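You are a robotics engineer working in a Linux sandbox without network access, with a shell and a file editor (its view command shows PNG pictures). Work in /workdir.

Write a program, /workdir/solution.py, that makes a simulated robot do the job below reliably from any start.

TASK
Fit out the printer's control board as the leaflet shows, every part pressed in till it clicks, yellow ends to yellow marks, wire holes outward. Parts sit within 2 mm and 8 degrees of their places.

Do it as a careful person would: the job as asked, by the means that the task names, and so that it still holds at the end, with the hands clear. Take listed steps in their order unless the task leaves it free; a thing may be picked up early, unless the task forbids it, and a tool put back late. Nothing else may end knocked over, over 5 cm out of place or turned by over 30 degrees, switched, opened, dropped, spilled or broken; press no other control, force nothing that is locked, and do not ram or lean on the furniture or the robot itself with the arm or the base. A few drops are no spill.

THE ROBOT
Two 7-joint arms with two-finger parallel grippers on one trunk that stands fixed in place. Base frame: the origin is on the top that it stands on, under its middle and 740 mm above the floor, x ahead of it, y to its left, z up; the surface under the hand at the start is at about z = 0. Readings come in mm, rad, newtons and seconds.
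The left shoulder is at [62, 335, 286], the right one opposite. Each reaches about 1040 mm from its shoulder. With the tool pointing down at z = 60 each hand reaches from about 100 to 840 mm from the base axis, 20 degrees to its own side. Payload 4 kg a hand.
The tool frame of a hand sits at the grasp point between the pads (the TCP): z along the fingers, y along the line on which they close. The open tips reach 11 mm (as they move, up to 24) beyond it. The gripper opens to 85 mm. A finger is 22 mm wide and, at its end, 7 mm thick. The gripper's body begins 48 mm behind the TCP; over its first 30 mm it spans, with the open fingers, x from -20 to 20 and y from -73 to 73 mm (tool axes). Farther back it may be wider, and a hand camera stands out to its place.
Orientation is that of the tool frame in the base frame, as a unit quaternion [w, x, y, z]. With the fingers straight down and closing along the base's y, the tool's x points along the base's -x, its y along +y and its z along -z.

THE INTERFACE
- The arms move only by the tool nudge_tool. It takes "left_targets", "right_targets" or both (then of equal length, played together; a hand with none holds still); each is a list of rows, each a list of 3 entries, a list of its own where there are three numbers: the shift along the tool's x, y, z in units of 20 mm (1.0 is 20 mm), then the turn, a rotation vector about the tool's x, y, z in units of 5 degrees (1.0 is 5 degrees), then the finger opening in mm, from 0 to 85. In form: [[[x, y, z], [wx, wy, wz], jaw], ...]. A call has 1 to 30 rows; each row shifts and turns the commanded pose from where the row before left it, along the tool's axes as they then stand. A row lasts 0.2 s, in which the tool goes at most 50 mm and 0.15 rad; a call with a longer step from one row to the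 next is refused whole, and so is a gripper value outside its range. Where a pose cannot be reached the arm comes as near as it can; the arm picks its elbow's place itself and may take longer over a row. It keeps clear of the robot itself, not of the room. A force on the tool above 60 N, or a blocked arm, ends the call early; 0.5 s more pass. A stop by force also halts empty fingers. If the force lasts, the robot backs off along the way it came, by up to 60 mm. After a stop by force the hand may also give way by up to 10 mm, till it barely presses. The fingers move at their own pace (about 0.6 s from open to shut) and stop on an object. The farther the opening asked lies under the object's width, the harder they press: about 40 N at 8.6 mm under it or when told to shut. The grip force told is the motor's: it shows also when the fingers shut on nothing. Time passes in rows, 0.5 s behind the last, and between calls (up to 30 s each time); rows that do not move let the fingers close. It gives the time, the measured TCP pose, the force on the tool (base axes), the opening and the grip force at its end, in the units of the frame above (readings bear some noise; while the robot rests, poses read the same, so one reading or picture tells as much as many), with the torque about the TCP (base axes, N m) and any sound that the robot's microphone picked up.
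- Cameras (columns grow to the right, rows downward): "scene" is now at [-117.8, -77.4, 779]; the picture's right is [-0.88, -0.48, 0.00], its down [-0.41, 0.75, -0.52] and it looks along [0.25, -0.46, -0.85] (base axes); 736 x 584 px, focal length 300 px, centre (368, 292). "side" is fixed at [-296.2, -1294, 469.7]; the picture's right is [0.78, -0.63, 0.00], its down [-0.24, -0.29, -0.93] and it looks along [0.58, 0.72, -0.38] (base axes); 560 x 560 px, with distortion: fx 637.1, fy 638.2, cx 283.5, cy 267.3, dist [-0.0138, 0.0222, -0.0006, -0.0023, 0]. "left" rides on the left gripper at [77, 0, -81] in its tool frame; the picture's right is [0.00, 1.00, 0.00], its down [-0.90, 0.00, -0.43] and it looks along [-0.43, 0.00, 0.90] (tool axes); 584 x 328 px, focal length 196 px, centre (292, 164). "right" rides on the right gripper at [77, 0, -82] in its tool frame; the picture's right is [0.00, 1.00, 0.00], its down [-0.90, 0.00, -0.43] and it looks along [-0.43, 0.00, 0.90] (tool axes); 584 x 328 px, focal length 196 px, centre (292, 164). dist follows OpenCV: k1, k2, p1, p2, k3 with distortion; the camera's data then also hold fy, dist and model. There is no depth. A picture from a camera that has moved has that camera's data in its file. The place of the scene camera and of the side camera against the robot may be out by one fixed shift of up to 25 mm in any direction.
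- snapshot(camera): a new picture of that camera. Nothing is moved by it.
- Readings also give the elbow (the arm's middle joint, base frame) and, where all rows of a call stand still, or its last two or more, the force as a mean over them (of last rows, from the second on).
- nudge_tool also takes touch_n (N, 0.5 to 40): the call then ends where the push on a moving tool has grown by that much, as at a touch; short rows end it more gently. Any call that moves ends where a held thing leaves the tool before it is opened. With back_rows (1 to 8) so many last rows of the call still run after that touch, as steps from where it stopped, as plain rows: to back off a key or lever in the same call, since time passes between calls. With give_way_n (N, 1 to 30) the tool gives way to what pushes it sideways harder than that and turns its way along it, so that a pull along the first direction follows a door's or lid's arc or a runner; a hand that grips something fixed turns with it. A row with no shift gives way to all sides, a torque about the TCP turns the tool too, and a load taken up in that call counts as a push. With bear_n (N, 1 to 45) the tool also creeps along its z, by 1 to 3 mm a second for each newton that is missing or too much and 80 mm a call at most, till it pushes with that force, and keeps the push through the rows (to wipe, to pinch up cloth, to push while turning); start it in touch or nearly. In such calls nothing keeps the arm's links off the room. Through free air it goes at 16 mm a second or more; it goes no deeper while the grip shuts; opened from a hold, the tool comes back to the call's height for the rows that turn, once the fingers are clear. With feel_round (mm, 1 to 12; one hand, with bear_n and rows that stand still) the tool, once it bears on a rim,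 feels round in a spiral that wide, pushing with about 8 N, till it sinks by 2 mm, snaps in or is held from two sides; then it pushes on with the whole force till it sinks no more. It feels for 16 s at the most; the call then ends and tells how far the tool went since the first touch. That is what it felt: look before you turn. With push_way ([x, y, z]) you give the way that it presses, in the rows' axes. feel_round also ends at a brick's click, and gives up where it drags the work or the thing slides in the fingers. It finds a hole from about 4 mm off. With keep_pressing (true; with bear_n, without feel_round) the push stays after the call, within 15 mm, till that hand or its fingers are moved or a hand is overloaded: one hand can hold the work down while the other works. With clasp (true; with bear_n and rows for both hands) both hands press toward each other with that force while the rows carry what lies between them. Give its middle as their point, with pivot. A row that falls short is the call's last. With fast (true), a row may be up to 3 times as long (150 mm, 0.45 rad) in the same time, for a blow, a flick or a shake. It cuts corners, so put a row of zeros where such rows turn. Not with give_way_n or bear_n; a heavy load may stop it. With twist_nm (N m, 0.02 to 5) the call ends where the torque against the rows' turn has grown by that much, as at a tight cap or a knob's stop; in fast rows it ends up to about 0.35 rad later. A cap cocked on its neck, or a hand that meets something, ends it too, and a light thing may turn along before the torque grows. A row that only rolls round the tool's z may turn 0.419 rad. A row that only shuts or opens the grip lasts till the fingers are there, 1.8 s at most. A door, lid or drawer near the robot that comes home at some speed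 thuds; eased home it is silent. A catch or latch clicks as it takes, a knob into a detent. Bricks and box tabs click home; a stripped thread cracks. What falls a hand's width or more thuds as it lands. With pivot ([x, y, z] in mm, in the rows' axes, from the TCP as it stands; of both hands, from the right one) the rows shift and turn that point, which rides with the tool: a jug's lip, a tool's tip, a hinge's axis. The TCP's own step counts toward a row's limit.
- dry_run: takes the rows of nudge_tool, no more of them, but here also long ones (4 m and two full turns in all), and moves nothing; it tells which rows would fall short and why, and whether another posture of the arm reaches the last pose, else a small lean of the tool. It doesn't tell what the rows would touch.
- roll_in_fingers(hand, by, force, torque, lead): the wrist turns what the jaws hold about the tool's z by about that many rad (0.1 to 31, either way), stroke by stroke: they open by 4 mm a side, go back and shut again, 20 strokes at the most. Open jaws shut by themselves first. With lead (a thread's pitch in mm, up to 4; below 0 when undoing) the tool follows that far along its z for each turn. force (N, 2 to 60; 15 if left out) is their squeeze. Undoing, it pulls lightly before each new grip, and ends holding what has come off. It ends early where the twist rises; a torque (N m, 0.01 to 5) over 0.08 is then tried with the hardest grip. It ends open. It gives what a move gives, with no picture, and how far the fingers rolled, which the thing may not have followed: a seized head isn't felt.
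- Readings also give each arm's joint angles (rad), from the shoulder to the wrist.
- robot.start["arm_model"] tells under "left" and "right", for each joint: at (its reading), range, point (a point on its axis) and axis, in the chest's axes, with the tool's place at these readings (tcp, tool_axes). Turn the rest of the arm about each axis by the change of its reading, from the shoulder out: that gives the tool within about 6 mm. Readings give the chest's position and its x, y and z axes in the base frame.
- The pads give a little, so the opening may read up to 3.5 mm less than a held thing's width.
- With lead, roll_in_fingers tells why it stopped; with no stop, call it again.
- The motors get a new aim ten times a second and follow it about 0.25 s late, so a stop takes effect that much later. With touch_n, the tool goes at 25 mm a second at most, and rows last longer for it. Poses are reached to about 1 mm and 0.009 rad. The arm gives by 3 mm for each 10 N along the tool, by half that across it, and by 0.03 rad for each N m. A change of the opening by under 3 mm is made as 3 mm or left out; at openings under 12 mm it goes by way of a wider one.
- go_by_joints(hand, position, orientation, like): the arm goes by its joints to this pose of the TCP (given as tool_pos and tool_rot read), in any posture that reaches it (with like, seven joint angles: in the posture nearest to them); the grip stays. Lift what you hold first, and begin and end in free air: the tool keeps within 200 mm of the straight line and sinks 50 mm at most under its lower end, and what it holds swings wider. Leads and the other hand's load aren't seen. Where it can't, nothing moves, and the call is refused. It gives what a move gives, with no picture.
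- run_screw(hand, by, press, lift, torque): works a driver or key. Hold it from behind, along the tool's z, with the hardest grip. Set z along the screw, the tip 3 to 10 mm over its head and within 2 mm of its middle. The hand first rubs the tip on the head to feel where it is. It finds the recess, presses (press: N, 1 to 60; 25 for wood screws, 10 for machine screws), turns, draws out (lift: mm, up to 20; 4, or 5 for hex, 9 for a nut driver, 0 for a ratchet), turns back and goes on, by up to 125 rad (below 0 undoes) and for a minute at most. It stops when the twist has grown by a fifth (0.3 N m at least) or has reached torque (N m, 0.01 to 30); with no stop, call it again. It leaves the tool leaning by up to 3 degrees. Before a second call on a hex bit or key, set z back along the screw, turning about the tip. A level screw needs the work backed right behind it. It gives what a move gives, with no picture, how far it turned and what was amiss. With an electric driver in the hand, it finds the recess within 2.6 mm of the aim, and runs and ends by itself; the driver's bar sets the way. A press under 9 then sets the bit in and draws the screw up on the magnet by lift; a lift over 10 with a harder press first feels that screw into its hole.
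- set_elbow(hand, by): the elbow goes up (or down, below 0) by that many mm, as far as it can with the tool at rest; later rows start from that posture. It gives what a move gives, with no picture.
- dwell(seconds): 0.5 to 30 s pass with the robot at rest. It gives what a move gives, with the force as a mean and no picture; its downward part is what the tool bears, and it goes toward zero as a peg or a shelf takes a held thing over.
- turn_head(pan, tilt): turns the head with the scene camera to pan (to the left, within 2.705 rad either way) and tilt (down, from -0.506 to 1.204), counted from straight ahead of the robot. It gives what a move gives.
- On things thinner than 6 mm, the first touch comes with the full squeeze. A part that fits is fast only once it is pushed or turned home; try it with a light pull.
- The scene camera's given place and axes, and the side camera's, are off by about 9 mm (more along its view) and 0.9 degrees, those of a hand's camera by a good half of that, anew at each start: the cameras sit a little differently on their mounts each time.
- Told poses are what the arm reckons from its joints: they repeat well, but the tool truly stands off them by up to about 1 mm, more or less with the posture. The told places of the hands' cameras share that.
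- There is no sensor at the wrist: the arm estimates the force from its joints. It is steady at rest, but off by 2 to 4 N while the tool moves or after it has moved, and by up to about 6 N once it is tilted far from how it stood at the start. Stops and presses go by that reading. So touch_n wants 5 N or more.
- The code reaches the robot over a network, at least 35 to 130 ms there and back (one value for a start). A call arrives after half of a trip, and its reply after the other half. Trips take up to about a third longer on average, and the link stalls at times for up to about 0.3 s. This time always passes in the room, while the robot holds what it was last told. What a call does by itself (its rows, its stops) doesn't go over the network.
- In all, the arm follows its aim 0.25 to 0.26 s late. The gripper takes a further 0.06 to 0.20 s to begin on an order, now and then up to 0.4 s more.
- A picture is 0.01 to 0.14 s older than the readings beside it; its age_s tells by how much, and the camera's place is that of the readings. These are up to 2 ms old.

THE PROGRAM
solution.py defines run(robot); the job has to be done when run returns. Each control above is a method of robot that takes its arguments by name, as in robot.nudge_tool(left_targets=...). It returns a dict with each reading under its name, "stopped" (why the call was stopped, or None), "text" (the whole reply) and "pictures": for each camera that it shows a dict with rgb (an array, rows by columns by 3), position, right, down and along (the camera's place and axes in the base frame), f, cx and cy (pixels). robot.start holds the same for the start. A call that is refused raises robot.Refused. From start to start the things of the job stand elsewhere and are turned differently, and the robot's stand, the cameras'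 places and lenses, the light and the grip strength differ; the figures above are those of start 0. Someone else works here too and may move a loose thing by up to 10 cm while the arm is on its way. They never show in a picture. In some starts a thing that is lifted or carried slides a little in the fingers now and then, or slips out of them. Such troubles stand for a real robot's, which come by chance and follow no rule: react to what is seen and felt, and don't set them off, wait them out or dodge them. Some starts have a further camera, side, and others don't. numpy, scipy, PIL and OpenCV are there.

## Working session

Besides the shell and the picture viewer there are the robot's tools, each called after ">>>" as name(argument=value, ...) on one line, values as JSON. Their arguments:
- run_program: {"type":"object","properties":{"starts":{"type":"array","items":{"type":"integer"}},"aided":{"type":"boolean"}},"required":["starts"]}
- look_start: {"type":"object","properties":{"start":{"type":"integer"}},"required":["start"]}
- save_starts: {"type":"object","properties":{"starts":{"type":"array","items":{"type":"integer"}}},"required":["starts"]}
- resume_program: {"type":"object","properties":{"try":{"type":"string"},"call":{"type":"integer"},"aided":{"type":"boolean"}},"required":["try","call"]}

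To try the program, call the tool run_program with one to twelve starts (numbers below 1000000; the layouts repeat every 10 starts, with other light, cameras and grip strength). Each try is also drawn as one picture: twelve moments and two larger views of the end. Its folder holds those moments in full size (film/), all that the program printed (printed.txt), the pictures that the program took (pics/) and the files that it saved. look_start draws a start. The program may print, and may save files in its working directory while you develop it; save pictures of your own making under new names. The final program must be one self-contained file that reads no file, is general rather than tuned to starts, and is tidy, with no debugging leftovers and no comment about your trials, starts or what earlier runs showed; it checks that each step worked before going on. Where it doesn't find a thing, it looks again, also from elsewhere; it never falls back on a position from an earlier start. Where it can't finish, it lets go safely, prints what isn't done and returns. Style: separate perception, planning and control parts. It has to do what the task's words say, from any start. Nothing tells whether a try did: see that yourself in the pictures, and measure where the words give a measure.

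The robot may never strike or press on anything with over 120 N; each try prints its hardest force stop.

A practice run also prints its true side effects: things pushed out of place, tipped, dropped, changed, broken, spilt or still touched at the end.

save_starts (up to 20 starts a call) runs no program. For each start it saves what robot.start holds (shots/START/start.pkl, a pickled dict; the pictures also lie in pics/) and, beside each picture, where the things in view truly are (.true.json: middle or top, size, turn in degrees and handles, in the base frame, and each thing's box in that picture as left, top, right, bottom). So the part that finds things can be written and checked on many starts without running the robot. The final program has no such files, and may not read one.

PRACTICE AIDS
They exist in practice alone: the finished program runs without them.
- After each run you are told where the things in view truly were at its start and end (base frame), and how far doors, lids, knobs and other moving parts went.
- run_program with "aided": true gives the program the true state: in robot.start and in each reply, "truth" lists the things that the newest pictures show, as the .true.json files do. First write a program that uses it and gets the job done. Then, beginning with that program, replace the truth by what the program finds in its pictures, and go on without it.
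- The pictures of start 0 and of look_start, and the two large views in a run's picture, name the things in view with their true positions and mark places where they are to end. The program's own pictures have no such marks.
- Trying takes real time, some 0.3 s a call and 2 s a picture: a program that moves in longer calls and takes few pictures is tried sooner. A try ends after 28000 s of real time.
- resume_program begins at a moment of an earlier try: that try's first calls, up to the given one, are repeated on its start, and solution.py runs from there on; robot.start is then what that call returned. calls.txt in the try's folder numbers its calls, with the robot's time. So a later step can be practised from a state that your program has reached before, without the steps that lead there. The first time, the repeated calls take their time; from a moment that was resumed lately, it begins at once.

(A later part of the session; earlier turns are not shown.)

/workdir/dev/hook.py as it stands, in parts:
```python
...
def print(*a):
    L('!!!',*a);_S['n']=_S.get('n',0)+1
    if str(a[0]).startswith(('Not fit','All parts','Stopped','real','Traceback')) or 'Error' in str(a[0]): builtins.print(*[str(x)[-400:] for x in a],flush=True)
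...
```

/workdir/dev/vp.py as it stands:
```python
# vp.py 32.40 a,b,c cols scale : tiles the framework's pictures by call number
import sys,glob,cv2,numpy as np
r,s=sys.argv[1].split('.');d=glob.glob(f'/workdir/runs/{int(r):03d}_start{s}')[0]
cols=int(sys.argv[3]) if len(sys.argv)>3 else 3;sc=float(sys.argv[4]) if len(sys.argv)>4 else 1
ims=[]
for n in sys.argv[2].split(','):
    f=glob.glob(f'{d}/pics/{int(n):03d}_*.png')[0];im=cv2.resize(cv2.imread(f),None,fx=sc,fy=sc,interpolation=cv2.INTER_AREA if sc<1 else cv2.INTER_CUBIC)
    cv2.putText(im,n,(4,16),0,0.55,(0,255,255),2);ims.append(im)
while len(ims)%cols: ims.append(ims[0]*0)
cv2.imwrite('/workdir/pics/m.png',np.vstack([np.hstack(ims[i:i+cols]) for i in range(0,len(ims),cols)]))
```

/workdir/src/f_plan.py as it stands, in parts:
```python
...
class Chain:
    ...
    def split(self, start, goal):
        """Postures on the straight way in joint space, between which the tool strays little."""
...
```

View /workdir/pics/m.png

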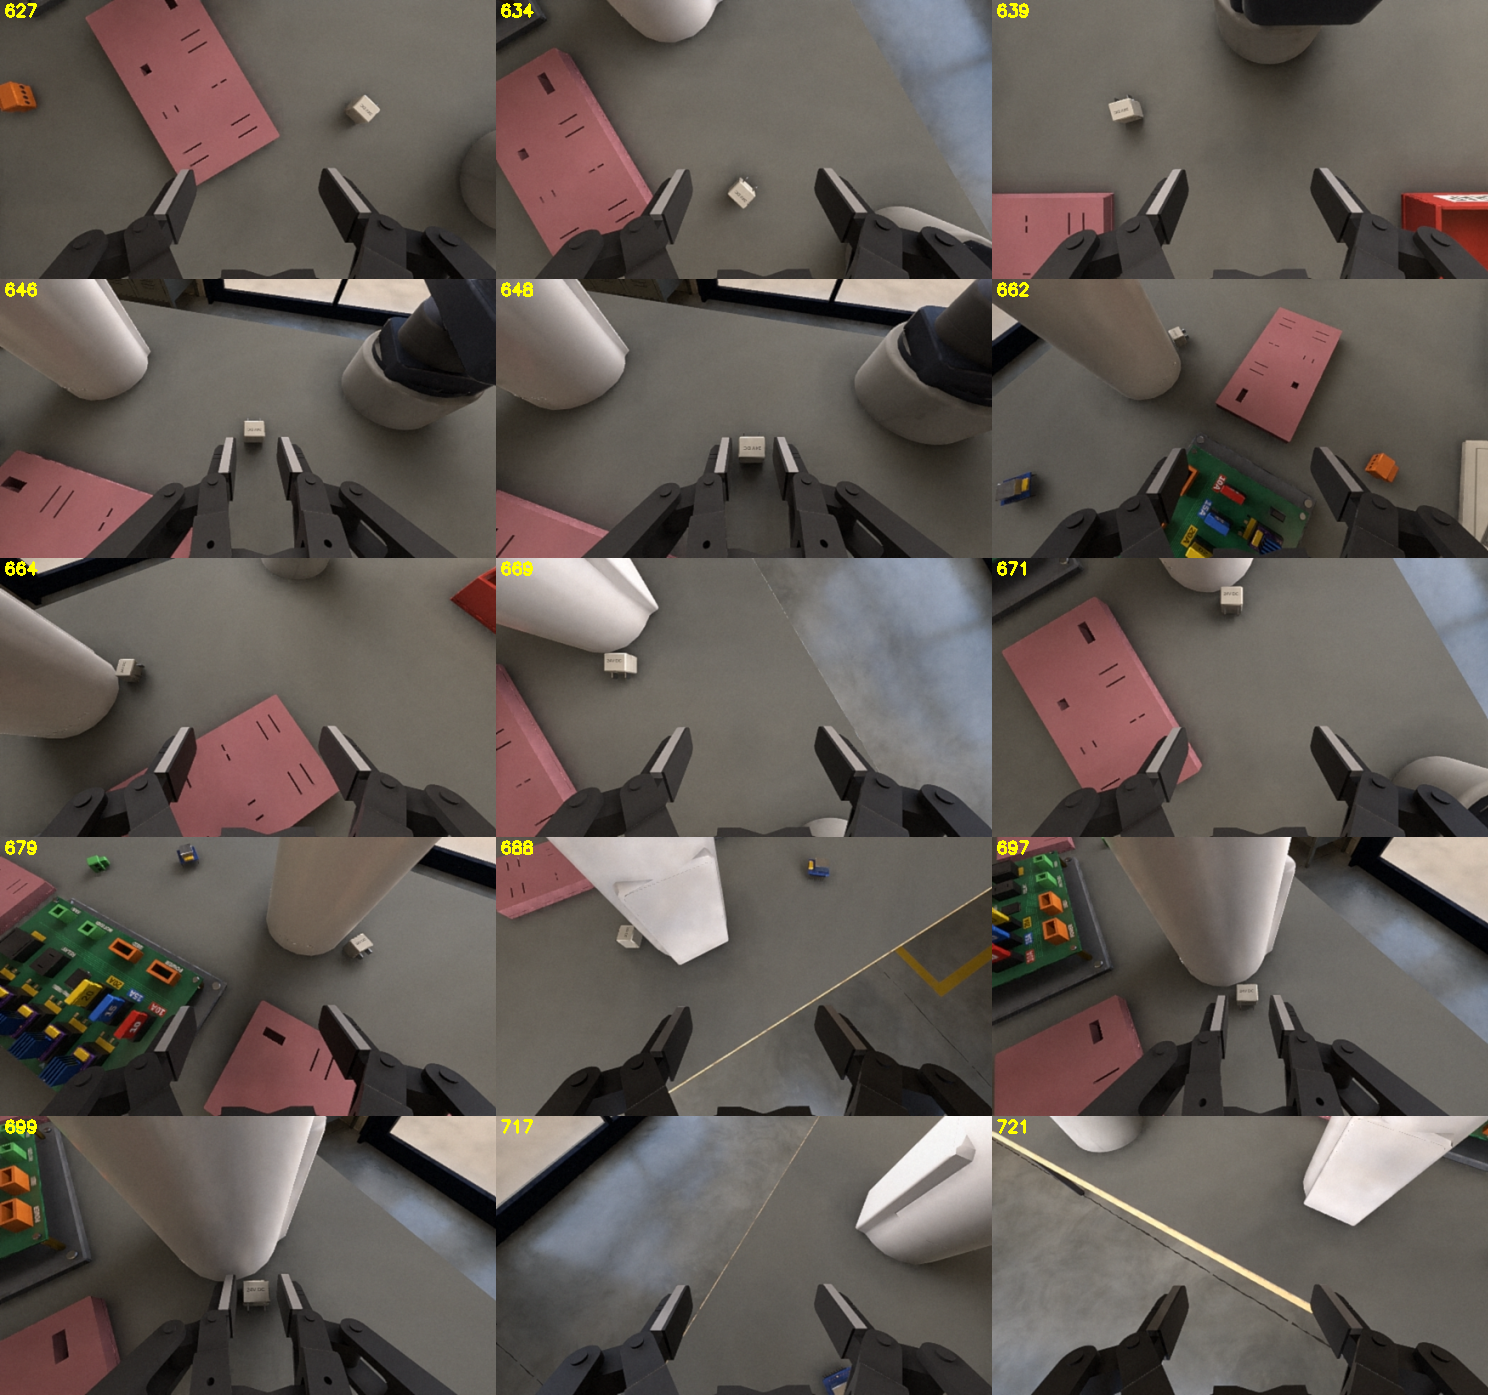

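```bash
cd /workdir && python3 dev/vp.py 32.40 879,881,979,944,896,916,824,851,853,858,987,998 3 0.85; grep -v dry_run runs/032_start40/calls.txt | sed -n 695,722p | awk '{printf "%s:%s:%s ", $1,$2,substr($4,1,2)}'; echo; grep -n "" runs/032_start40/calls.txt | sed -n 720,790p | awk '{printf "%s:%s:%s ", $1,$2,substr($4,1,2)}'; cat src/e_scene.py
```

```text
721:1322.2:sn 722:1326.1:nu 723:1326.2:sn 724:1328.1:nu 725:1328.3:sn 726:1330.3:nu 727:1330.5:sn 728:1333.1:nu 729:1333.2:sn 730:1334.9:nu 731:1335.0:sn 732:1336.5:nu 733:1339.9:go 734:1341.1:nu 735:1341.2:sn 736:1343.3:nu 737:1347.5:go 738:1351.1:go 739:1354.9:go 740:1358.2:go 741:1360.1:go 742:1360.3:sn 743:1362.2:go 744:1370.3:go 745:1373.3:go 746:1381.2:go 747:1385.0:go 748:1386.0:nu 
720:720:1322.1:nu 721:721:1322.2:sn 722:722:1326.1:nu 723:723:1326.2:sn 724:724:1328.1:nu 725:725:1328.3:sn 726:726:1330.3:nu 727:727:1330.5:sn 728:728:1333.1:nu 729:729:1333.2:sn 730:730:1334.9:nu 731:731:1335.0:sn 732:732:1336.5:nu 733:733:1339.9:go 734:734:1341.1:nu 735:735:1341.2:sn 736:736:1343.3:nu 737:737:1347.5:go 738:738:1351.1:go 739:739:1354.9:go 740:740:1358.2:go 741:741:1360.1:go 742:742:1360.3:sn 743:743:1362.2:go 744:744:1370.3:go 745:745:1373.3:go 746:746:1381.2:go 747:747:1385.0:go 748:748:1386.0:nu 749:749:1386.2:sn 750:750:1388.4:nu 751:751:1388.5:sn 752:752:1389.9:nu 753:753:1392.2:go 754:754:1393.6:go 755:755:1394.8:nu 756:756:1394.9:sn 757:757:1397.1:nu 758:758:1397.3:sn 759:759:1399.5:nu 760:760:1399.6:sn 761:761:1400.9:nu 762:762:1407.5:go 763:763:1413.4:go 764:764:1414.4:nu 765:765:1414.5:sn 766:766:1416.1:nu 767:767:1419.4:go 768:768:1422.1:go 769:769:1422.2:sn 770:770:1426.8:go 771:771:1430.8:go 772:772:1432.0:go 773:773:1433.1:nu 774:774:1433.2:sn 775:775:1435.1:nu 776:776:1435.2:sn 777:777:1437.1:nu 778:778:1437.2:sn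 779:779:1438.5:nu 780:780:1441.0:go 781:781:1442.0:nu 782:782:1442.2:sn 783:783:1443.8:nu 784:784:1444.0:sn 785:785:1445.7:nu 786:786:1447.6:go 787:787:1453.6:go 788:788:1459.5:go 789:789:1463.8:go 790:790:1464.9:nu 

# ======================================================================================
# Perception: the bench top, the furniture, the holders and the board
# ======================================================================================

STEP = 4.0
XS, YS = np.arange(-100, 640, STEP), np.arange(-1100, 1100, STEP)
GRID = np.dstack([*np.meshgrid(XS, YS), np.zeros((len(YS), len(XS)))])
BOARD_HEIGHT, CABINET_TOP, FURNITURE_TOP, WORK_SPAN = 25.6, 190.0, 280.0, 540.0


def from_above(view, mask, z=0.0):
    """A mask laid onto the level plane at height z; zero where the picture doesn't show that plane."""
    points = GRID + z * EZ
    pixels = view.project(points).astype(np.float32)
    pixels[apply(inverse(view.camera), points)[..., 2] < 20] = -9
    return cv2.remap((mask * view.free).astype(np.float32), pixels, None, cv2.INTER_LINEAR)


def votes(views, test, z):
    """For each cell of the plane, the share of the views of it in which its colour passes the test."""
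    passed = sum(from_above(view, test(view.rgb), z) for view in views)
    return passed / (sum(from_above(view, 1, z) for view in views) + 0.1)


def cover(view, outlines, margin=0):
    """Mask of what convex things, given by their corners, cover in the picture."""
    mask = np.zeros(view.rgb.shape[:2], np.uint8)
    for corners in outlines:
        if apply(inverse(view.camera), corners)[:, 2].max() > 5:
            cv2.fillConvexPoly(mask, cv2.convexHull(np.rint(view.project(corners).clip(-3e4, 3e4)).astype(np.int32)), 1)
    return grown(mask, margin)


def grown(mask, margin):
    return cv2.dilate(mask.astype(np.uint8), np.ones((2 * margin + 1,) * 2, np.uint8)) > 0


def opened(mask, size):
    return ndimage.binary_opening(mask, np.ones((size, size), bool))


def colourfulness(rgb):
    return np.ptp(rgb, axis=-1) / (rgb.mean(-1) + 0.25)


def is_pink(rgb):
    r, g, b = np.moveaxis(smooth(rgb, 0.7), -1, 0)
    return (r > 1.17 * g) & (r < 2.3 * g) & (b > 1.01 * g) & (r > 1.08 * b)


def is_orange(rgb):
    r, g, b = np.moveaxis(rgb, -1, 0)
    return (r > 1.35 * g) & (g > 1.3 * b)


def is_white(rgb):
    return (rgb.min(-1) > 1.3) & (rgb[..., 2] < 1.1 * rgb[..., 0])


def bare_top(view):
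    """Mask of the bare bench top: the even grey that runs on from the open zone before the robot."""
    soft = smooth(view.rgb, 1.0)
    level = np.log(soft + 0.1)
    slope = np.hypot(cv2.Sobel(level, cv2.CV_32F, 1, 0), cv2.Sobel(level, cv2.CV_32F, 0, 1)).max(-1) / 8
    grey = (colourfulness(soft) < 0.18) & (view.free > 0)
    if not grey.any():
        return grey
    even = grey & (slope < max(0.018, 2.6 * np.median(slope[grey])))
    count, labels = cv2.connectedComponents(opened(even, 3).astype(np.uint8), connectivity=4)
    keep = np.bincount(labels[in_open_zone(view)], minlength=count) > 300
    keep[0] = False
    return grown(keep[labels], 1) & grey


def board_outline(views, yaws):
    """Where the circuit board's green lies best in the views, as a pose that may be off by half a turn."""
    green, white = votes(views, is_board_green, BOARD_HEIGHT), votes(views, is_white, BOARD_HEIGHT)
    around = np.dstack([*np.meshgrid(*[np.arange(-38, 39) * STEP] * 2), np.zeros((77, 77))])
    best = (-np.inf, None)
    for yaw in yaws:
        beyond = (np.abs(apply(turn(EZ, -yaw), around)) - BOARD.high[0])[..., :2].max(-1)
        inside, ring = ((m / m.sum()).astype(np.float32) for m in (beyond < 0, (beyond > 0) & (beyond < 24)))
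        score = cv2.filter2D(green, -1, inside - ring) - cv2.filter2D(white, -1, ring)
        cell = np.unravel_index(score.argmax(), score.shape)
        best = max(best, (score[cell], shift(GRID[cell] + BOARD_HEIGHT * EZ) @ turn(EZ, yaw)), key=lambda b: b[0])
    return best[1] if best[0] > 0.25 else None


def find_board(views):
    """The board's pose from far views of the whole bench, or None."""
    outline = board_outline(views, range(0, 180, 4))
    if outline is None:
        return None
    view = max(views, key=lambda v: (v.shows(apply(outline, BOARD.outline)).sum(), -np.linalg.norm((v.camera - outline)[:3, 3])))
    outline = board_outline([view], [np.degrees(untwist(outline)[5])]) if len(views) > 1 else outline
    fits = [fit_pose(BOARD, at, [view], [2, 1, 0.5], held_near(at, 8, (1, 1, 4)), true_colours=True)
            for at in (outline, outline @ turn(EZ, 180))]
    return min(fits, key=lambda fit: fit[2][0].mean_cost())[0]


def board_in_view(shape, view, board):
    """The best fit of the board to one view whose camera is not well known, and the weight that it deserves."""
    outline = board_outline([view], [np.degrees(untwist(board)[5])])
    starts = [at for at in (board, outline) if at is not None and apart(at, board)[0] < 45]
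    rough = [fit_pose(shape, at, [view], [3, 1.5], held_near(at, 15, (1, 1, 2)), true_colours=True) for at in starts]
    at = min(rough, key=lambda fit: fit[2][0].mean_cost())[0]
    at, info, _ = fit_pose(shape, at, [view], [0.7, 0], held_near(at, 15, (1, 1, 2)))
    return at, np.linalg.cholesky(info / 2 + info.T / 2 + 1e-6 * np.eye(6)).T / 1.5


def calibrate(shape, views, board, board_doubt):
    """From views of the board by one hand: its camera's mount, the board's pose and the camera's blur."""
    seen = [(view, *board_in_view(shape, view, board)) for view in views]
    level = shift(*board[:2, 3], BOARD_HEIGHT) @ turn(EZ, np.degrees(untwist(board)[5]))
    doubts = np.r_[8, 8, 8, 0.01, 0.01, 0.01, board_doubt, board_doubt, 0.15, 0.002, 0.002, board_doubt / 150]

    def misfit(x):
        mount, at = CAMERA_MOUNT @ twist(x[:6]), level @ twist(x[6:])
        return np.concatenate([x / doubts] + [weight @ untwist(inverse(view.tool @ mount @ inverse(view.camera) @ fit) @ at)
                                              for view, fit, weight in seen])
    x = least_squares(misfit, np.zeros(12), x_scale=doubts, loss='cauchy', f_scale=4).x

    def blur_cost(blur):
        return sum(Comparison(replace(view, blur=blur), view.window(apply(at, shape.outline), 4), [(shape, at)]).cost()
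                   for view, at, _ in seen[:2])
    return CAMERA_MOUNT @ twist(x[:6]), level @ twist(x[6:]), min((0.45, 0.6, 0.8, 1.0, 1.25, 1.6), key=blur_cost)


def find_holders(views):
    """Poses of the pink parts holders."""
    share = votes(views, is_pink, HOLDER.high[0, 2])
    pink = opened(share > 0.55, 3)
    count, labels, stats, _ = cv2.connectedComponentsWithStats(grown(pink, 1).astype(np.uint8))

    def covered(at):
        return share[(np.abs(apply(inverse(at), GRID)[..., :2]) < HOLDER.high[0, :2]).all(-1)].sum()
    holders = []
    for label in range(1, count):
        if stats[label, cv2.CC_STAT_AREA] * STEP ** 2 > 8000:
            (x, y), (w, h), angle = cv2.minAreaRect(GRID[(labels == label) & pink][:, :2].astype(np.float32))
            at = max((shift(x, y, 0) @ turn(EZ, angle + 90 * (w > h)) @ shift(0, along, 0) for along in range(-45, 46, 3)), key=covered)
            near = [view for view in views if view.shows(apply(at, HOLDER.outline)).sum() >= 3]
            holders.append(fit_pose(HOLDER, at, near, [2, 0.7], held_near(at, (4, 4, 0.3), (0.1, 0.1, 3)))[0])
    return holders


class TopMap:
    """Which cells of the bench top have been seen bare, and where furniture stands on the rest."""

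    def __init__(self):
        self.surveyed, self.green, self.orange = np.zeros((3, *GRID.shape[:2]), bool)
        self.times_bare = np.zeros(GRID.shape[:2], int)

    @property
    def bare(self):
        return self.times_bare > 0

    def add(self, view, bare):
        self.times_bare += from_above(view, bare) > 0.9

    def add_survey(self, view):
        """From a view that looks straight down. Other views only sharpen the furniture's edges."""
        self.surveyed |= from_above(view, bare_top(view)) > 0.9
        self.green |= from_above(view, is_board_green(view.rgb)) > 0.5
        self.orange |= from_above(view, is_orange(view.rgb)) > 0.5

    def spots(self, middle):
        """Points near the middle with bare top all round them."""
        near = (GRID[..., 0] > 40) & (GRID[..., 0] < 460) & (np.abs(GRID[..., 1] - middle) < 420)
        return GRID[::6, ::6][(~grown(~self.bare, 6) & near)[::6, ::6]][:, :2]

    def unexplained(self, middle, known):
        """Points of the work area that have not been seen bare and where nothing is known to be."""
        cells = ~self.bare & (GRID[..., 0] > OPEN_ZONE[0] - 20) & (GRID[..., 0] < 500) & (np.abs(GRID[..., 1] - middle) < WORK_SPAN)
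        cells[cells] = known.clearance(np.c_[GRID[cells], np.zeros(cells.sum())] + (0, 0, 6, 0)) > 5
        return GRID[opened(cells, 3)]

    def furniture(self, low_things):
        """Solids for all that is not bare or known to be low: a slope for the leaflet, upright blocks for the rest."""
        unknown = ~self.surveyed & ~(grown(self.surveyed, 4) & (self.times_bare > 1)) & (GRID[..., 0] > OPEN_ZONE[1] - 40)
        unknown[unknown] = low_things.clearance(np.c_[GRID[unknown], np.zeros(unknown.sum())] + (0, 0, 4, 0)) > 6
        upright, solids = np.ones(len(YS), bool), Solids()
        leaflet = self._leaflet(self._front(unknown))
        if leaflet:
            at, half = leaflet
            upright = np.abs(YS - at[1, 3]) > half + 8
            solids += Solids.block((0, -half, 0), (160, half, 320), at @ turn(EY, 30))
            solids += Solids.block((150, -half - 20, 0), (320, half + 20, FURNITURE_TOP), at)
        front, start = ndimage.grey_opening(self._front(unknown & ~grown(opened(self.orange, 2), 3)), 21), 0
        for row in range(1, len(YS) + 1):
            if row == len(YS) or upright[row] != upright[start] or np.ptp(front[start:row + 1]) > 2 * STEP:
                if upright[start]:
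                    solids += stepped_block(front[start:row].min() - 8, YS[start] - STEP / 2, YS[row - 1] + STEP / 2)
                start = row
        return solids

    @staticmethod
    def _front(unknown):
        """For each row of cells, how far ahead the first wide thing begins."""
        return XS[opened(unknown | (XS >= XS[-15]), 15).argmax(1)]

    def _leaflet(self, front):
        """The pose and half the length of the straight foot line under the leaflet's green pictures, or None."""
        behind = GRID[..., 0] - front[:, None]
        pictures = ndimage.uniform_filter1d((self.green & (behind > 0) & (behind < 160)).any(1) * 1.0, 101)
        if pictures.max() < 0.35:
            return None
        middle = np.median(YS[pictures > 0.9 * pictures.max()])
        near, best = np.abs(YS - middle) < 170, (0, None)
        for slope, x in itertools.product(np.arange(-0.3, 0.3, 0.01), np.arange(front[near].min(), front[near].min() + 60, 2)):
            off = front - x - slope * (YS - middle)
            best = max(best, ((np.abs(off[near]) < 4).sum() - (off[near] < -8).sum(), (slope, x, off)), key=lambda b: b[0])
        if best[0] < 0.3 * near.sum():
            return None
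        slope, x, off = best[1]
        labels, _ = ndimage.label(ndimage.binary_closing(np.abs(off) < 10, np.ones(9, bool)))
        first, last = YS[(labels == np.bincount(labels[near], labels[near] > 0).argmax()) & (np.abs(YS - middle) < 310)][[0, -1]]
        y = (first + last) / 2
        return shift(x + slope * (y - middle), y, 0) @ turn(EZ, -np.degrees(np.arctan(slope))), (last - first) / 2 + 12


def stepped_block(front, y0, y1):
    """Room for a drawer cabinet from `front` on, and for something taller that leans back."""
    return Solids.block((front, y0, 0), (900, y1, CABINET_TOP)) + Solids.block((front + 110, y0, 0), (900, y1, FURNITURE_TOP))
```

View /workdir/pics/m.png

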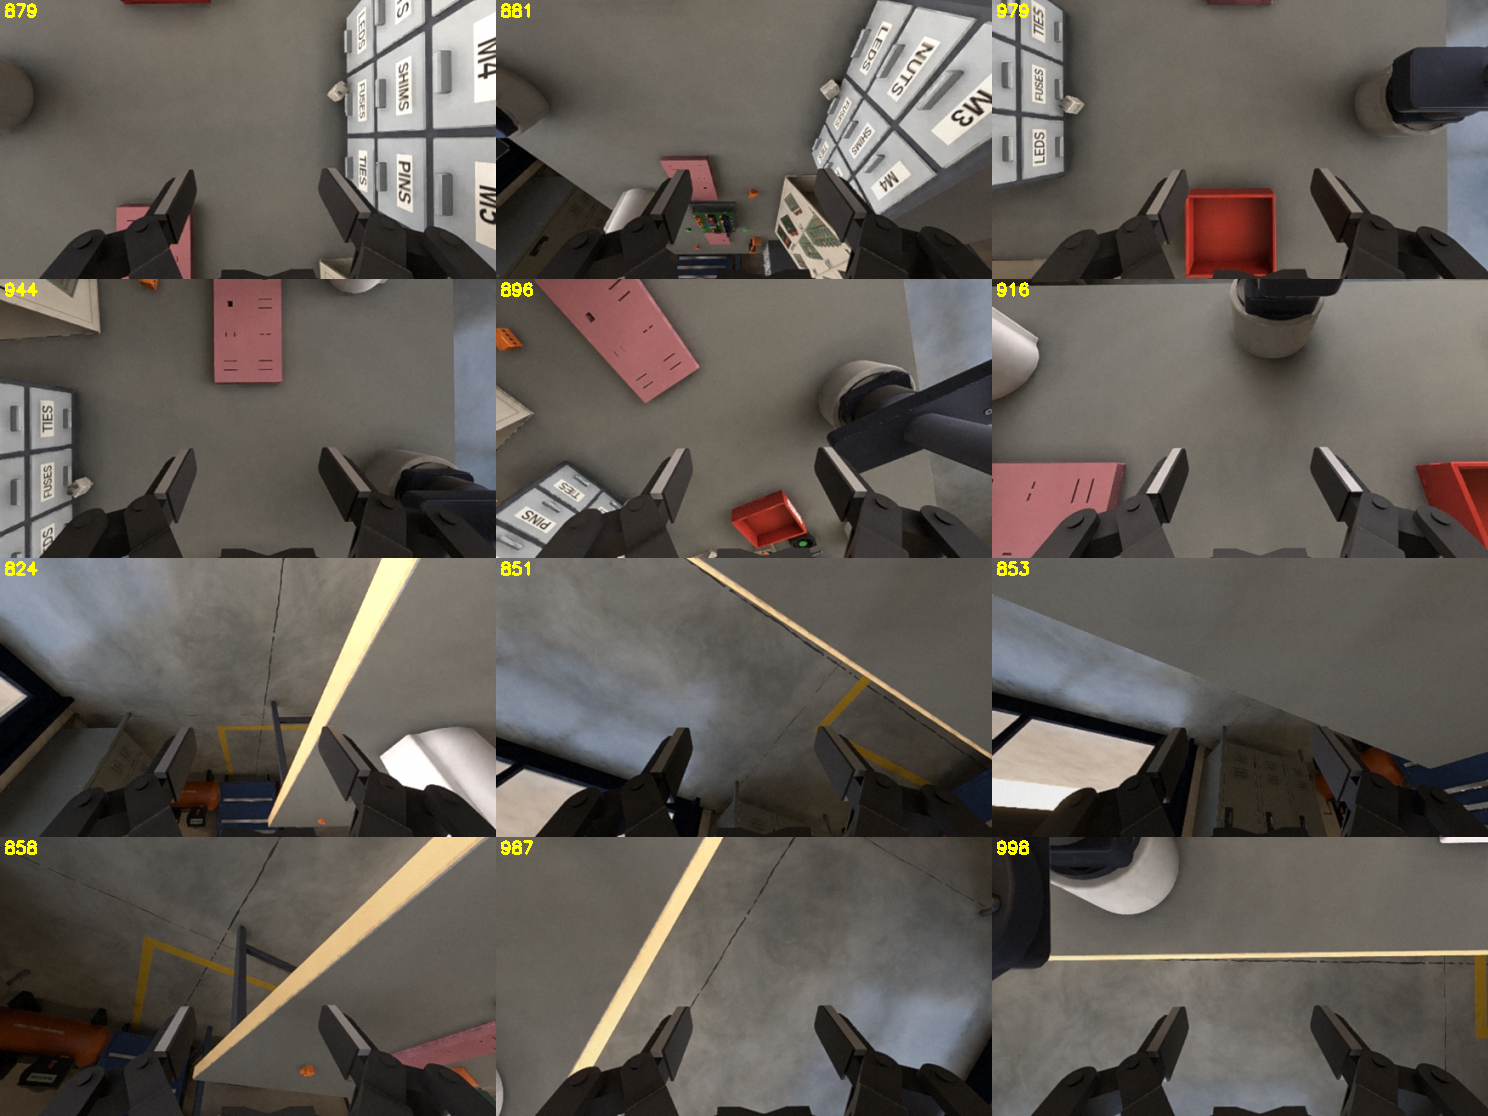

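```bash
cd /workdir && python3 - <<'EOF'
import glob
d='runs/032_start40/'
P=sorted([int(f.split('/')[-1].split('_')[0]) for f in glob.glob(d+'pics/*.json')]);P=[p for p in P if p>0]
C=[l.split() for l in open(d+'calls.txt')];S=[int(c[0]) for c in C if c[3]=='snapshot']
print(len(P),len(S))
m=dict(zip(P,S));a,b=m[646],m[717]
print({p:m[p] for p in (646,648,662,697,699,717)})
print(' '.join(f'{c[0]}:{c[1]}:{c[3][:2]}' for c in C[a-2:b+1]))
EOF
cat src/f_plan.py
```

```text
825 825
{646: 592, 648: 594, 662: 608, 697: 642, 699: 644, 717: 661}
591:1070.6:nu 592:1070.7:sn 593:1073.1:nu 594:1073.2:sn 595:1074.6:nu 596:1076.2:nu 597:1077.9:nu 598:1079.3:dr 599:1083.4:nu 600:1085.0:nu 601:1086.6:nu 602:1087.5:nu 603:1088.6:nu 604:1089.9:go 605:1093.5:go 606:1094.6:go 607:1095.5:nu 608:1095.6:sn 609:1097.7:nu 610:1097.8:sn 611:1099.2:nu 612:1101.0:go 613:1104.7:go 614:1105.7:nu 615:1105.8:sn 616:1107.3:nu 617:1107.4:sn 618:1109.0:nu 619:1113.8:go 620:1118.7:go 621:1126.7:go 622:1129.0:go 623:1130.2:nu 624:1130.3:sn 625:1132.2:nu 626:1137.3:go 627:1145.2:go 628:1147.7:go 629:1151.1:go 630:1155.7:go 631:1157.2:go 632:1158.2:nu 633:1158.4:sn 634:1165.2:nu 635:1167.4:nu 636:1172.1:go 637:1174.8:go 638:1177.3:go 639:1181.2:go 640:1182.8:go 641:1183.8:nu 642:1183.9:sn 643:1186.3:nu 644:1186.4:sn 645:1187.4:nu 646:1189.0:nu 647:1190.1:nu 648:1191.9:dr 649:1195.5:dr 650:1196.5:nu 651:1199.2:go 652:1201.8:go 653:1203.2:nu 654:1205.0:nu 655:1206.0:nu 656:1207.7:go 657:1214.5:go 658:1221.4:go 659:1222.7:go 660:1223.8:nu 661:1223.9:sn 662:1225.2:nu


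# ======================================================================================
# Planning: the arms, the room they move in, and ways through it
# ======================================================================================

HANDS = ('left', 'right')
PAD_WIDTH, PAD_LENGTH, PAD_THICK = 22.0, 37.5, 7.0
CLUTTER_TOP = 62.0
HEAD_POST = np.array([(0, 0, 20, 58)] + [(x, 0, 88, 40) for x in (-90, -60, -30, 0, 25, 48)]
                     + [(25 - z / 4, 0, z, 27) for z in range(115, 700, 30)] + [(-160, 0, 780, 115)], float)


def finger_balls(gap):
    """The fingers with their links as balls (x, y, z, radius) in the tool frame."""
    y, z = gap / 2, tip_reach(gap)
    across = np.linspace(-11, 11, 7)
    balls = [(x, y + dy, z, 0) for x in across for dy in (0.8, PAD_THICK)]
    balls += [(x, y + dy, z - back, 0) for x in (-11, 11) for dy in (0.8, PAD_THICK) for back in (5, 10, 16, 23, 30, 37)]
    for side in (-1, 1):
        balls += [(5 * side, y + 7, z - 24, 6), (6 * side, y + 11, z - 34, 7), (12 * side, y + 7.5, z - 46, 8),
                  (9 * side, y + 25, z - 51, 8), (9 * side, 52 + y / 4, -62, 11), (9 * side, 50, -85, 14)]
    return np.vstack([balls, np.array(balls) * (1, -1, 1, 1)])


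def hand_balls(gap):
    body = [(0, y, -69, 22) for y in (-24, 0, 24)] + [(0, 0, z, 43) for z in (-112, -145)]
    body += [(x, y, z, 13) for x, z in ((88, -84), (68, -95)) for y in (-11, 11)] + [(48, 0, -112, 16)]
    body += [(x, y, z, 11) for x, z in ((-41, -88), (-51, -112)) for y in (-12, 12)]
    body += [(52, y, -166, 22) for y in (-26, 0, 26)] + [(0, 0, z, 45) for z in (-185, -225, -265, -309)]
    return np.vstack([finger_balls(gap), body])


def placed(balls, at):
    """Balls carried by one pose or by a stack of poses."""
    centres = balls[:, :3] @ np.swapaxes(at[..., :3, :3], -1, -2) + at[..., None, :3, 3]
    return np.concatenate([centres, np.broadcast_to(balls[:, 3:], centres.shape[:-1] + (1,))], -1)


class Solids:
    """Turned boxes, for asking how far balls keep clear of them."""

    def __init__(self, items=()):
        self.items = list(items)
        self.to_box = np.array([inverse(at) for at, _ in self.items], np.float32).reshape(-1, 4, 4)
        self.half = np.array([half for _, half in self.items], np.float32).reshape(-1, 3)

    def __add__(self, other):
        return Solids(self.items + other.items)

    @staticmethod
    def block(low, high, at=np.eye(4)):
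        low, high = np.asarray(low, float), np.asarray(high, float)
        return Solids([(at @ shift((low + high) / 2), (high - low) / 2)])

    @staticmethod
    def of(shape, at):
        return Solids((at @ shift((low + high) / 2), (high - low) / 2)
                      for low, high in zip(shape.low, shape.high) if min(high - low) > 0.8)

    def corners(self, margin=0.0):
        return np.array([apply(at, (2 * CORNER_BITS - 1) * (half + margin)) for at, half in self.items]).reshape(-1, 8, 3)

    def near(self, point, distance):
        if not self.items:
            return self
        return Solids(itertools.compress(self.items, self._distances(np.array([point]), slice(None))[0] < distance))

    def _distances(self, points, which):
        to_box = self.to_box[which]
        local = (points.astype(np.float32) @ to_box[:, :3, :3].reshape(-1, 3).T).reshape(len(points), -1, 3)
        out = np.abs(local + to_box[:, :3, 3]) - self.half[which]
        x, y, z = np.moveaxis(out, -1, 0)
        inside = np.minimum(np.maximum(np.maximum(x, y), z), 0)
        return np.sqrt(np.maximum(x, 0) ** 2 + np.maximum(y, 0) ** 2 + np.maximum(z, 0) ** 2) + inside

    def clearance(self, balls, enough=40.0):
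        """For each ball the gap to the nearest box, up to `enough`."""
        flat = balls.reshape(-1, 4)
        out = np.full(len(flat), enough)
        if self.items and len(flat):
            middle = (flat[:, :3].min(0) + flat[:, :3].max(0)) / 2
            span = (np.linalg.norm(flat[:, :3] - middle, axis=1) + flat[:, 3]).max()
            near = self._distances(middle[None], slice(None))[0] < span + enough
            for i in range(0, len(flat) if near.any() else 0, 4000):
                part = flat[i:i + 4000]
                out[i:i + 4000] = np.minimum(self._distances(part[:, :3], near).min(1) - part[:, 3], enough)
        return out.reshape(balls.shape[:-1])


def ball_gaps(a, b):
    """Least gap between the sets of balls a[..., n, 4] and b[..., m, 4]."""
    d = a[..., :, None, :3] - b[..., None, :, :3]
    return (np.sqrt((d * d).sum(-1)) - a[..., :, None, 3] - b[..., None, :, 3]).min((-1, -2))


class Chain:
    """Kinematics of one arm, from the robot's own model of it."""

    SWIVELS = np.radians([-70, -50, -32, -15, 0, 15, 32, 50, 70])

    def __init__(self, model, chest):
        points = np.vstack([model['point'], model['tcp']]).astype(float)
        axes, tool = np.array(model['axis'], float), np.array(model['tool_axes']).T
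        for i, angle in enumerate(model['at']):
            rot = Rotation.from_rotvec(-unit(axes[i]) * angle).as_matrix()
            points[i + 1:] = (points[i + 1:] - points[i]) @ rot.T + points[i]
            axes[i + 1:], tool = axes[i + 1:] @ rot.T, rot @ tool
        self.points, self.axes, self.tool = points + chest, np.round(axes), np.round(tool)
        self.limits = np.array(model['range'])
        self.shoulder = np.r_[self.points[0, :2], self.points[1, 2]]
        self.upper, self.fore, self.wrist = np.diff(self.points[1::2, 2])
        self.column = np.array([(*self.shoulder[:2], z, 47) for z in range(0, 150, 21)]
                               + [(*self.shoulder[:2], z, 58) for z in (185, 235, 286)], float)
        self._cross = [np.cross(np.eye(3), axis) for axis in self.axes]

    def forward(self, q):
        """Joint points, joint axes and tool poses for a stack of postures."""
        q = np.atleast_2d(q)
        rot, points, axes = np.tile(np.eye(3), (len(q), 1, 1)), [np.tile(self.points[0], (len(q), 1))], []
        for i, k in enumerate(self._cross):
            axes.append(rot @ self.axes[i])
            rot = rot @ (np.eye(3) + np.sin(q[:, i, None, None]) * k + (1 - np.cos(q[:, i, None, None])) * (k @ k))
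            points.append(points[-1] + rot @ (self.points[i + 1] - self.points[i]))
        tools = np.tile(np.eye(4), (len(q), 1, 1))
        tools[:, :3, :3], tools[:, :3, 3] = rot @ self.tool, points[-1]
        return np.stack(points, 1), np.stack(axes, 1), tools

    def refine(self, q, goal, rounds=3):
        """Nearby postures that reach the goal, and which of them do."""
        q = np.atleast_2d(q)
        for i in range(rounds + 1):
            points, axes, tools = self.forward(q)
            spin = goal[..., :3, :3] @ np.swapaxes(tools[:, :3, :3], 1, 2)
            miss = np.c_[(goal[..., :3, 3] - points[:, 7]) / 300, Rotation.from_matrix(spin).as_rotvec()]
            if i < rounds:
                j = np.concatenate([np.cross(axes, points[:, 7:] - points[:, :7]) / 300, axes], 2)
                q = q + (j @ np.linalg.solve(np.swapaxes(j, 1, 2) @ j + 1e-4 * np.eye(6), miss[..., None]))[..., 0]
        return q, np.abs(miss).max(1) < 0.004

    def give(self, q):
        """The matrix that takes a force on the tool to how far the springy joints let it move."""
        points, axes, _ = self.forward(q)
        levers = np.cross(axes[0, :6], points[0, 7] - points[0, :6])
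        return 0.45e-6 * levers.T @ levers + 0.05 * np.eye(3)

    def slack(self, q):
        """Distance of each posture from the nearest joint limit, or from a stretched elbow."""
        return np.minimum(np.minimum(q - self.limits[:, 0], self.limits[:, 1] - q).min(-1), q[..., 3] - 0.2)

    def wrist_slack(self, tools):
        """How far the wrist stays inside its range of distances from the shoulder."""
        d = np.linalg.norm(tools[..., :3, 3] - self.wrist * tools[..., :3, 2] - self.shoulder, axis=-1)
        return np.minimum(d - 264, self.upper + self.fore - 12 - d)

    def in_range(self, points):
        return np.abs(np.linalg.norm(points[:, :2] - self.shoulder[:2], axis=1) - 410) < 290

    def postures(self, goal):
        """Elbow-up postures for a tool pose."""
        if self.wrist_slack(goal) < 0:
            return np.zeros((0, 7))
        line = goal[:3, 3] - self.wrist * goal[:3, 2] - self.shoulder
        d, n = np.linalg.norm(line), unit(line)
        up = unit(EZ - n[2] * n)
        along = (self.upper ** 2 - self.fore ** 2 + d * d) / (2 * d)
        elbow = along * n + np.sqrt(self.upper ** 2 - along ** 2) * (
            np.cos(self.SWIVELS)[:, None] * up + np.sin(self.SWIVELS)[:, None] * np.cross(n, up))
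        upper, fore = elbow / self.upper, (line - elbow) / self.fore
        hinge = np.cross(upper, fore)
        hinge /= np.linalg.norm(hinge, axis=1, keepdims=True)
        shoulder, forearm = (np.stack([np.cross(hinge, z), hinge, z], 2) for z in (upper, fore))
        wrist = np.swapaxes(forearm, 1, 2) @ goal[:3, :3] @ self.tool.T

        def zyz(m, s):
            return np.c_[np.arctan2(s * m[:, 1, 2], s * m[:, 0, 2]), s * np.arccos(np.clip(m[:, 2, 2], -1, 1)),
                         np.arctan2(s * m[:, 2, 1], -s * m[:, 2, 0])]
        bend = np.arccos((upper * fore).sum(1))
        q = np.vstack([np.c_[zyz(shoulder, a), bend, zyz(wrist, b)] for a in (1, -1) for b in (1, -1)])
        q = q * self.axes.sum(1)
        q = q[(self.slack(q) > 0) & (np.abs(q[:, 2]) < 2.0)]
        if len(q):
            q, reached = self.refine(q, goal)
            q = q[reached & (self.slack(q) > 0.05)]
        return q

    def split(self, start, goal):
        """Postures on the straight way in joint space, between which the tool strays little."""
        q = np.linspace(start, goal, 9)
        at = self.forward(q)[0][:, 7]
        stray = np.linalg.norm(at - np.linspace(at[0], at[-1], 9), axis=1).max()
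        if stray < 110 and at[:, 2].min() > at[[0, -1], 2].min() - 25 and np.abs(goal - start).max() < 2.6:
            return [goal]
        via = max(q[[4, 3, 5]], key=lambda posture: min(self.bend(posture), 0.2))
        return self.split(start, via) + self.split(via, goal)

    @staticmethod
    def bend(q):
        """How far shoulder and wrist are from straight, where a pose no longer tells the posture."""
        return np.minimum(np.abs(q[..., 1]), np.abs(q[..., 5]))

    def link_balls(self, points):
        """Upper arm and forearm as balls, for a stack of joint points."""
        balls = [np.c_[points[:, a] + s * (points[:, b] - points[:, a]), np.full(len(points), r)]
                 for a, b, s, r in [(1, 3, s, 54) for s in (.25, .42, .6, .8)] + [(1, 3, 1, 66)]
                 + [(3, 5, s, 50) for s in (.2, .4, .6, .8)] + [(3, 5, 1, 58)]]
        return np.stack(balls, 1)


class Motion:
    """Ways for one arm past the furniture, the things on the bench, the robot's body and the other arm."""

    random = np.random.default_rng(0)
    BEHIND = Solids.block((-900, -5, 0), (-40, 5, 1500)) + Solids.block((-900, -1500, 0), (-420, 1500, 1500))
    HIGHEST_TOOL = 720

    def __init__(self, chain, furniture, clutter, other_arm, gap, load=None):
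        self.chain, self.furniture, self.clutter, self.other = chain, furniture + self.BEHIND, clutter, other_arm
        hand = hand_balls(gap)
        tips = np.array([(x, s * (gap / 2 + 3.5), tip_reach(gap) - back, 8)
                         for x in (-6, 6) for s in (-1, 1) for back in (4, 16, 30)])
        self.hand = np.vstack([hand[hand[:, 3] > 7], tips] + ([] if load is None else [load]))

    def arm_room(self, q):
        """Least gap of the upper arm and forearm to anything."""
        points, _, tools = self.chain.forward(q)
        links = self.chain.link_balls(points)
        hand = placed(self.hand[self.hand[:, 2] > -250], tools)
        return np.min([self.furniture.clearance(links).min(1), (links[..., 2] - links[..., 3]).min(1) - 50,
                       ball_gaps(links, self.other), ball_gaps(links[:, 6:], self.chain.column),
                       ball_gaps(hand, links[:, :3])], axis=0)

    def hand_room(self, tools, low=False):
        """Least gap of the hand; unless it works `low`, it has to stay above all that lies on the bench."""
        hand = placed(self.hand, np.asarray(tools))
        height = (hand[..., 2] - hand[..., 3]).min(1)
        below = np.minimum(height, self.clutter.clearance(hand).min(1)) if low else height - CLUTTER_TOP
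        return np.min([self.furniture.clearance(hand).min(1), ball_gaps(hand, self.other),
                       ball_gaps(hand, self.chain.column), below], axis=0)

    def room(self, q):
        tools = self.chain.forward(q)[2]
        return np.min([self.arm_room(q), self.hand_room(tools), self.HIGHEST_TOOL - tools[:, 2, 3]], axis=0)

    def awkward(self, q, margin=0):
        """How awkward each posture is; infinite if it leaves the arm less room than the margin."""
        room = self.arm_room(q) if len(q) else np.zeros(0)
        return (np.where(room > margin, 1 - room / 40, np.inf) + 10 * np.maximum(0, 0.3 - self.chain.slack(q))
                + 3 * np.maximum(0, 0.3 - self.chain.bend(q)) + 3 * np.maximum(0, np.abs(q[:, 4]) - 1.7))

    def awkwardness(self, goal, margin=10):
        """Of the best posture for a pose; infinite if there is none."""
        return self.awkward(self.chain.postures(goal), margin).min(initial=np.inf)

    def ranked(self, goal, q_now):
        """Postures for a pose, the best first."""
        q = self.chain.postures(goal)
        if not len(q):
            return q
        cost = self.awkward(q, 10) + np.abs(q - q_now) @ (0.25, 0.25, 0.25, 0.25, 0.25, 0.25, 0.06) - self.chain.forward(q)[0][:, 3, 2] / 80
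        return q[np.argsort(cost)[:np.isfinite(cost).sum()]]

    def follow(self, q, tools):
        """The posture at the end of a list of tool poses, or None where the arm can't keep up."""
        out, least = [q], min(0.03, self.chain.slack(q) - 0.03)
        for tool in tools:
            q, reached = self.chain.refine(q, tool)
            if not reached[0] or self.chain.slack(q)[0] < least or np.abs(q[0] - out[-1]).max() > 0.6:
                return None
            out.append(q[0])
        room = self.arm_room(np.array(out))
        return out[-1] if room.min() > min(3, room[0] - 8) else None

    def line_free(self, a, b, margin=10):
        """Whether the hand can go straight from a to b, never much nearer to things than at its ends."""
        tools = np.array([a] + straight(a, b, 8))
        room = self.hand_room(tools, low=True)
        away = 2.5 * np.arange(len(tools))
        need = np.minimum(margin, np.minimum(room[0] - 1.5 + away, room[-1] - 1.5 + away[::-1]))
        return bool((room >= need).all())

    def way_out(self, tool, q):
        """A pose above the clutter that the hand reaches in a straight line, with its posture."""
        if self.hand_room([tool])[0] > 18:
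            return tool, q
        ways = [EZ, unit(EZ - tool[:3, 2]), -tool[:3, 2]]
        ways += [unit(EZ + slope * turn(EZ, a)[:3, 0]) for slope in (0.5, 1.5) for a in range(0, 360, 45)]
        lengths = np.arange(10, 190, 10)
        for need in (22, 12):
            for way in ways:
                ends = np.array([shift(way * length) @ tool for length in lengths])
                free = ends[self.hand_room(ends) > need]
                if len(free) and self.line_free(tool, free[0]):
                    end = self.follow(q, straight(tool, free[0]))
                    if end is not None:
                        return free[0], end
        return None

    def plan(self, tool, q, goal):
        """Legs from here to the goal: ('line', pose) or ('swing', postures). None if there is no way."""
        mm, degrees = apart(tool, goal)
        if mm < 280 and degrees < 50 and self.line_free(tool, goal):
            end = self.follow(q, straight(tool, goal))
            if end is not None and (self.chain.slack(end) > 0.15 or mm + degrees < 40):
                return [('line', goal)]
        leave = self.way_out(tool, q)
        for posture in self.ranked(goal, q)[:6] if leave else ():
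            arrive = self.way_out(goal, posture)
            route = arrive and self.route(leave[1], arrive[1])
            if route:
                return [('line', leave[0])] * (leave[0] is not tool) + [('swing', route), ('line', goal)]
        return None

    def _open(self, a, b, needs):
        """Whether the straight way between two postures is free; less room is asked near its given ends."""
        q = np.linspace(a, b, int(np.abs(b - a).max() / 0.06) + 2)
        need = np.min([room + 60 * np.abs(q - end).max(1) for end, room in needs] + [np.full(len(q), 25)], axis=0)
        return bool((self.room(q[::4]) >= need[::4]).all() and (self.room(q) >= need).all())

    def _detours(self, start, goal):
        """Postures to try on the way: first with the hand farther out and higher, then ever wider at random."""
        for out, share in itertools.product((1, 2, 3, 4), (0.5, 0.05, 0.95)):
            q = start + share * (goal - start)
            yield q - np.array([0, 0.1, 0, 0.15, 0, 0, 0]) * out
            yield q - np.array([0.2 * np.sign(q[0]), 0.05, 0.25 * q[2], 0.15, 0, 0, 0]) * out
        for spread in np.linspace(0.15, 1.3, 150):
            yield start + self.random.uniform(0, 1) * (goal - start) + self.random.normal(0, spread, 7)

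    def route(self, start, goal):
        """Postures from start to goal with free straight ways between them, or None."""
        needs = [(q, min(room, 25) - 8) for q, room in zip((start, goal), self.room(np.array([start, goal])))]
        if self._open(start, goal, needs):
            return [goal]
        trees = [[[start]], [[goal]]]
        for q in self._detours(start, goal):
            q = np.clip(q, self.chain.limits[:, 0] + 0.1, self.chain.limits[:, 1] - 0.1)
            if self.chain.slack(q) < 0.05 or self.chain.bend(q) < 0.12 or self.room(q)[0] < 28:
                continue
            links = []
            for tree in trees:
                nearest = sorted(tree, key=lambda branch: np.abs(branch[-1] - q).sum())[:2]
                parent = next((branch for branch in nearest if self._open(branch[-1], q, needs)), None)
                if parent:
                    tree.append(parent + [q])
                    links.append(parent)
            if len(links) == 2:
                return self._shortened(links[0] + [q] + links[1][::-1], needs)[1:]
        return None

    def _shortened(self, route, needs):
        for i in range(len(route) - 2, 0, -1):
            if self._open(route[i - 1], route[i + 1], needs):
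                del route[i]
        return route


class Carriage:
    """Ways for a hand that holds a part: low and over the open bench, where the part is not lost if it slips."""

    ROOM, FLOOR, OPEN = 20.0, 18.0, 110.0

    def __init__(self, motion, board):
        self.motion, self.chain, self.plate = motion, motion.chain, Solids.of(PLATE, board)
        self.posts = np.vstack([self.chain.column[:1], motion.other[motion.other[:, 2] < 30]])

    def _room(self, tools):
        hand = placed(self.motion.hand, tools)
        return np.minimum(self.motion.hand_room(tools, low=True), (hand[..., 2] - hand[..., 3]).min(1) - self.FLOOR)

    def _needs(self, tools):
        """The room asked for along a way; less near its ends, which are given."""
        way, (first, last) = way_along(tools[:, :3, 3]), self._room(tools[[0, -1]]) - 2
        return np.minimum(self.ROOM, np.minimum(first + 0.3 * way, last + 0.3 * (way[-1] - way)))

    def _course(self, q):
        """The tool's place and the joints' angles on one scale."""
        return np.c_[self.chain.forward(q)[2][:, :3, 3], 110 * q]

    def _terms(self, q, needs):
        """For each posture, what should change evenly along the way and what should be small."""
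        tools = self.chain.forward(q)[2]
        under = np.c_[tools[:, :2, 3], np.full(len(q), 10), np.zeros(len(q))]
        edges = np.minimum(self.motion.furniture.clearance(under, self.OPEN), under[:, 0] - XS[0] - 20)
        lacks = np.c_[0.6 * (self.OPEN - edges), 0.5 * (60 - ball_gaps(under[:, None], self.posts)), 0.4 * (25 - self.plate.clearance(under)),
                      5 * (needs - self._room(tools)), 3 * (30 - self.motion.arm_room(q)), 250 * (0.3 - self.chain.slack(q))]
        return self._course(q), np.c_[0.4 * tools[:, 2, 3], np.maximum(lacks, 0)]

    def _relaxed(self, q):
        """The postures between the first and the last one, moved to where the terms are least."""
        count, damping = len(q), 300.0
        needs = self._needs(self.chain.forward(q)[2])
        steps = np.kron(np.diff(np.eye(count), axis=0), np.eye(10))

        def misfit(even, small):
            return np.r_[steps @ even.ravel(), small.ravel()]
        left = misfit(*self._terms(q, needs))
        for _ in range(10):
            probes = (q[:, None] + 0.004 * np.r_[np.zeros((1, 7)), np.eye(7)]).reshape(-1, 7)
            even, small = (block_diag(*np.swapaxes(t[:, 1:] - t[:, :1], 1, 2) / 0.004)[:, 7:-7]
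                           for t in (terms.reshape(count, 8, -1) for terms in self._terms(probes, np.repeat(needs, 8))))
            slope = np.vstack([steps @ even, small])
            for _ in range(6):
                step = np.linalg.solve(slope.T @ slope + damping * np.eye(slope.shape[1]), -slope.T @ left)
                tried = q + np.pad(step, 7).reshape(-1, 7)
                new = misfit(*self._terms(tried, needs))
                if new @ new < left @ left:
                    q, left, damping = tried, new, damping / 2
                    break
                damping *= 5
            else:
                break
        return q

    def _spread(self, postures):
        """Postures evenly along the way through the given ones."""
        q = np.vstack([np.linspace(a, b, 20) for a, b in zip(postures, postures[1:])])
        way = way_along(self._course(q))
        shares = np.linspace(0, way[-1], int(np.clip(way[-1] / 35, 6, 30)))
        return np.array([np.interp(shares, way, joint) for joint in q.T]).T

    def ways(self, tool, q, goal):
        """Lists of tool poses that lead to the goal, the shortest first."""
        motion, routes = self.motion, []
        leave = motion.way_out(tool, q)
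        for posture in motion.ranked(goal, q)[:12] if leave else ():
            if len(routes) < 3 and all(np.abs(posture - other[-1]).max() > 1.3 for other in routes):
                arrive = motion.way_out(goal, posture)
                route = arrive and motion.route(leave[1], arrive[1])
                routes += [self._spread([q, leave[1], *route, posture])] if route else []
        for route in sorted(routes, key=lambda route: way_along(self._course(route))[-1] + 150 * motion.awkward(route[-1:])[0]):
            tools = [*self.chain.forward(self._relaxed(self._spread(self._relaxed(route)))[1:-1])[2], goal]
            fine = np.array([tool] + through([tool, *tools], 8))
            if (self._room(fine) > self._needs(fine) - 8).all():
                yield tools
```

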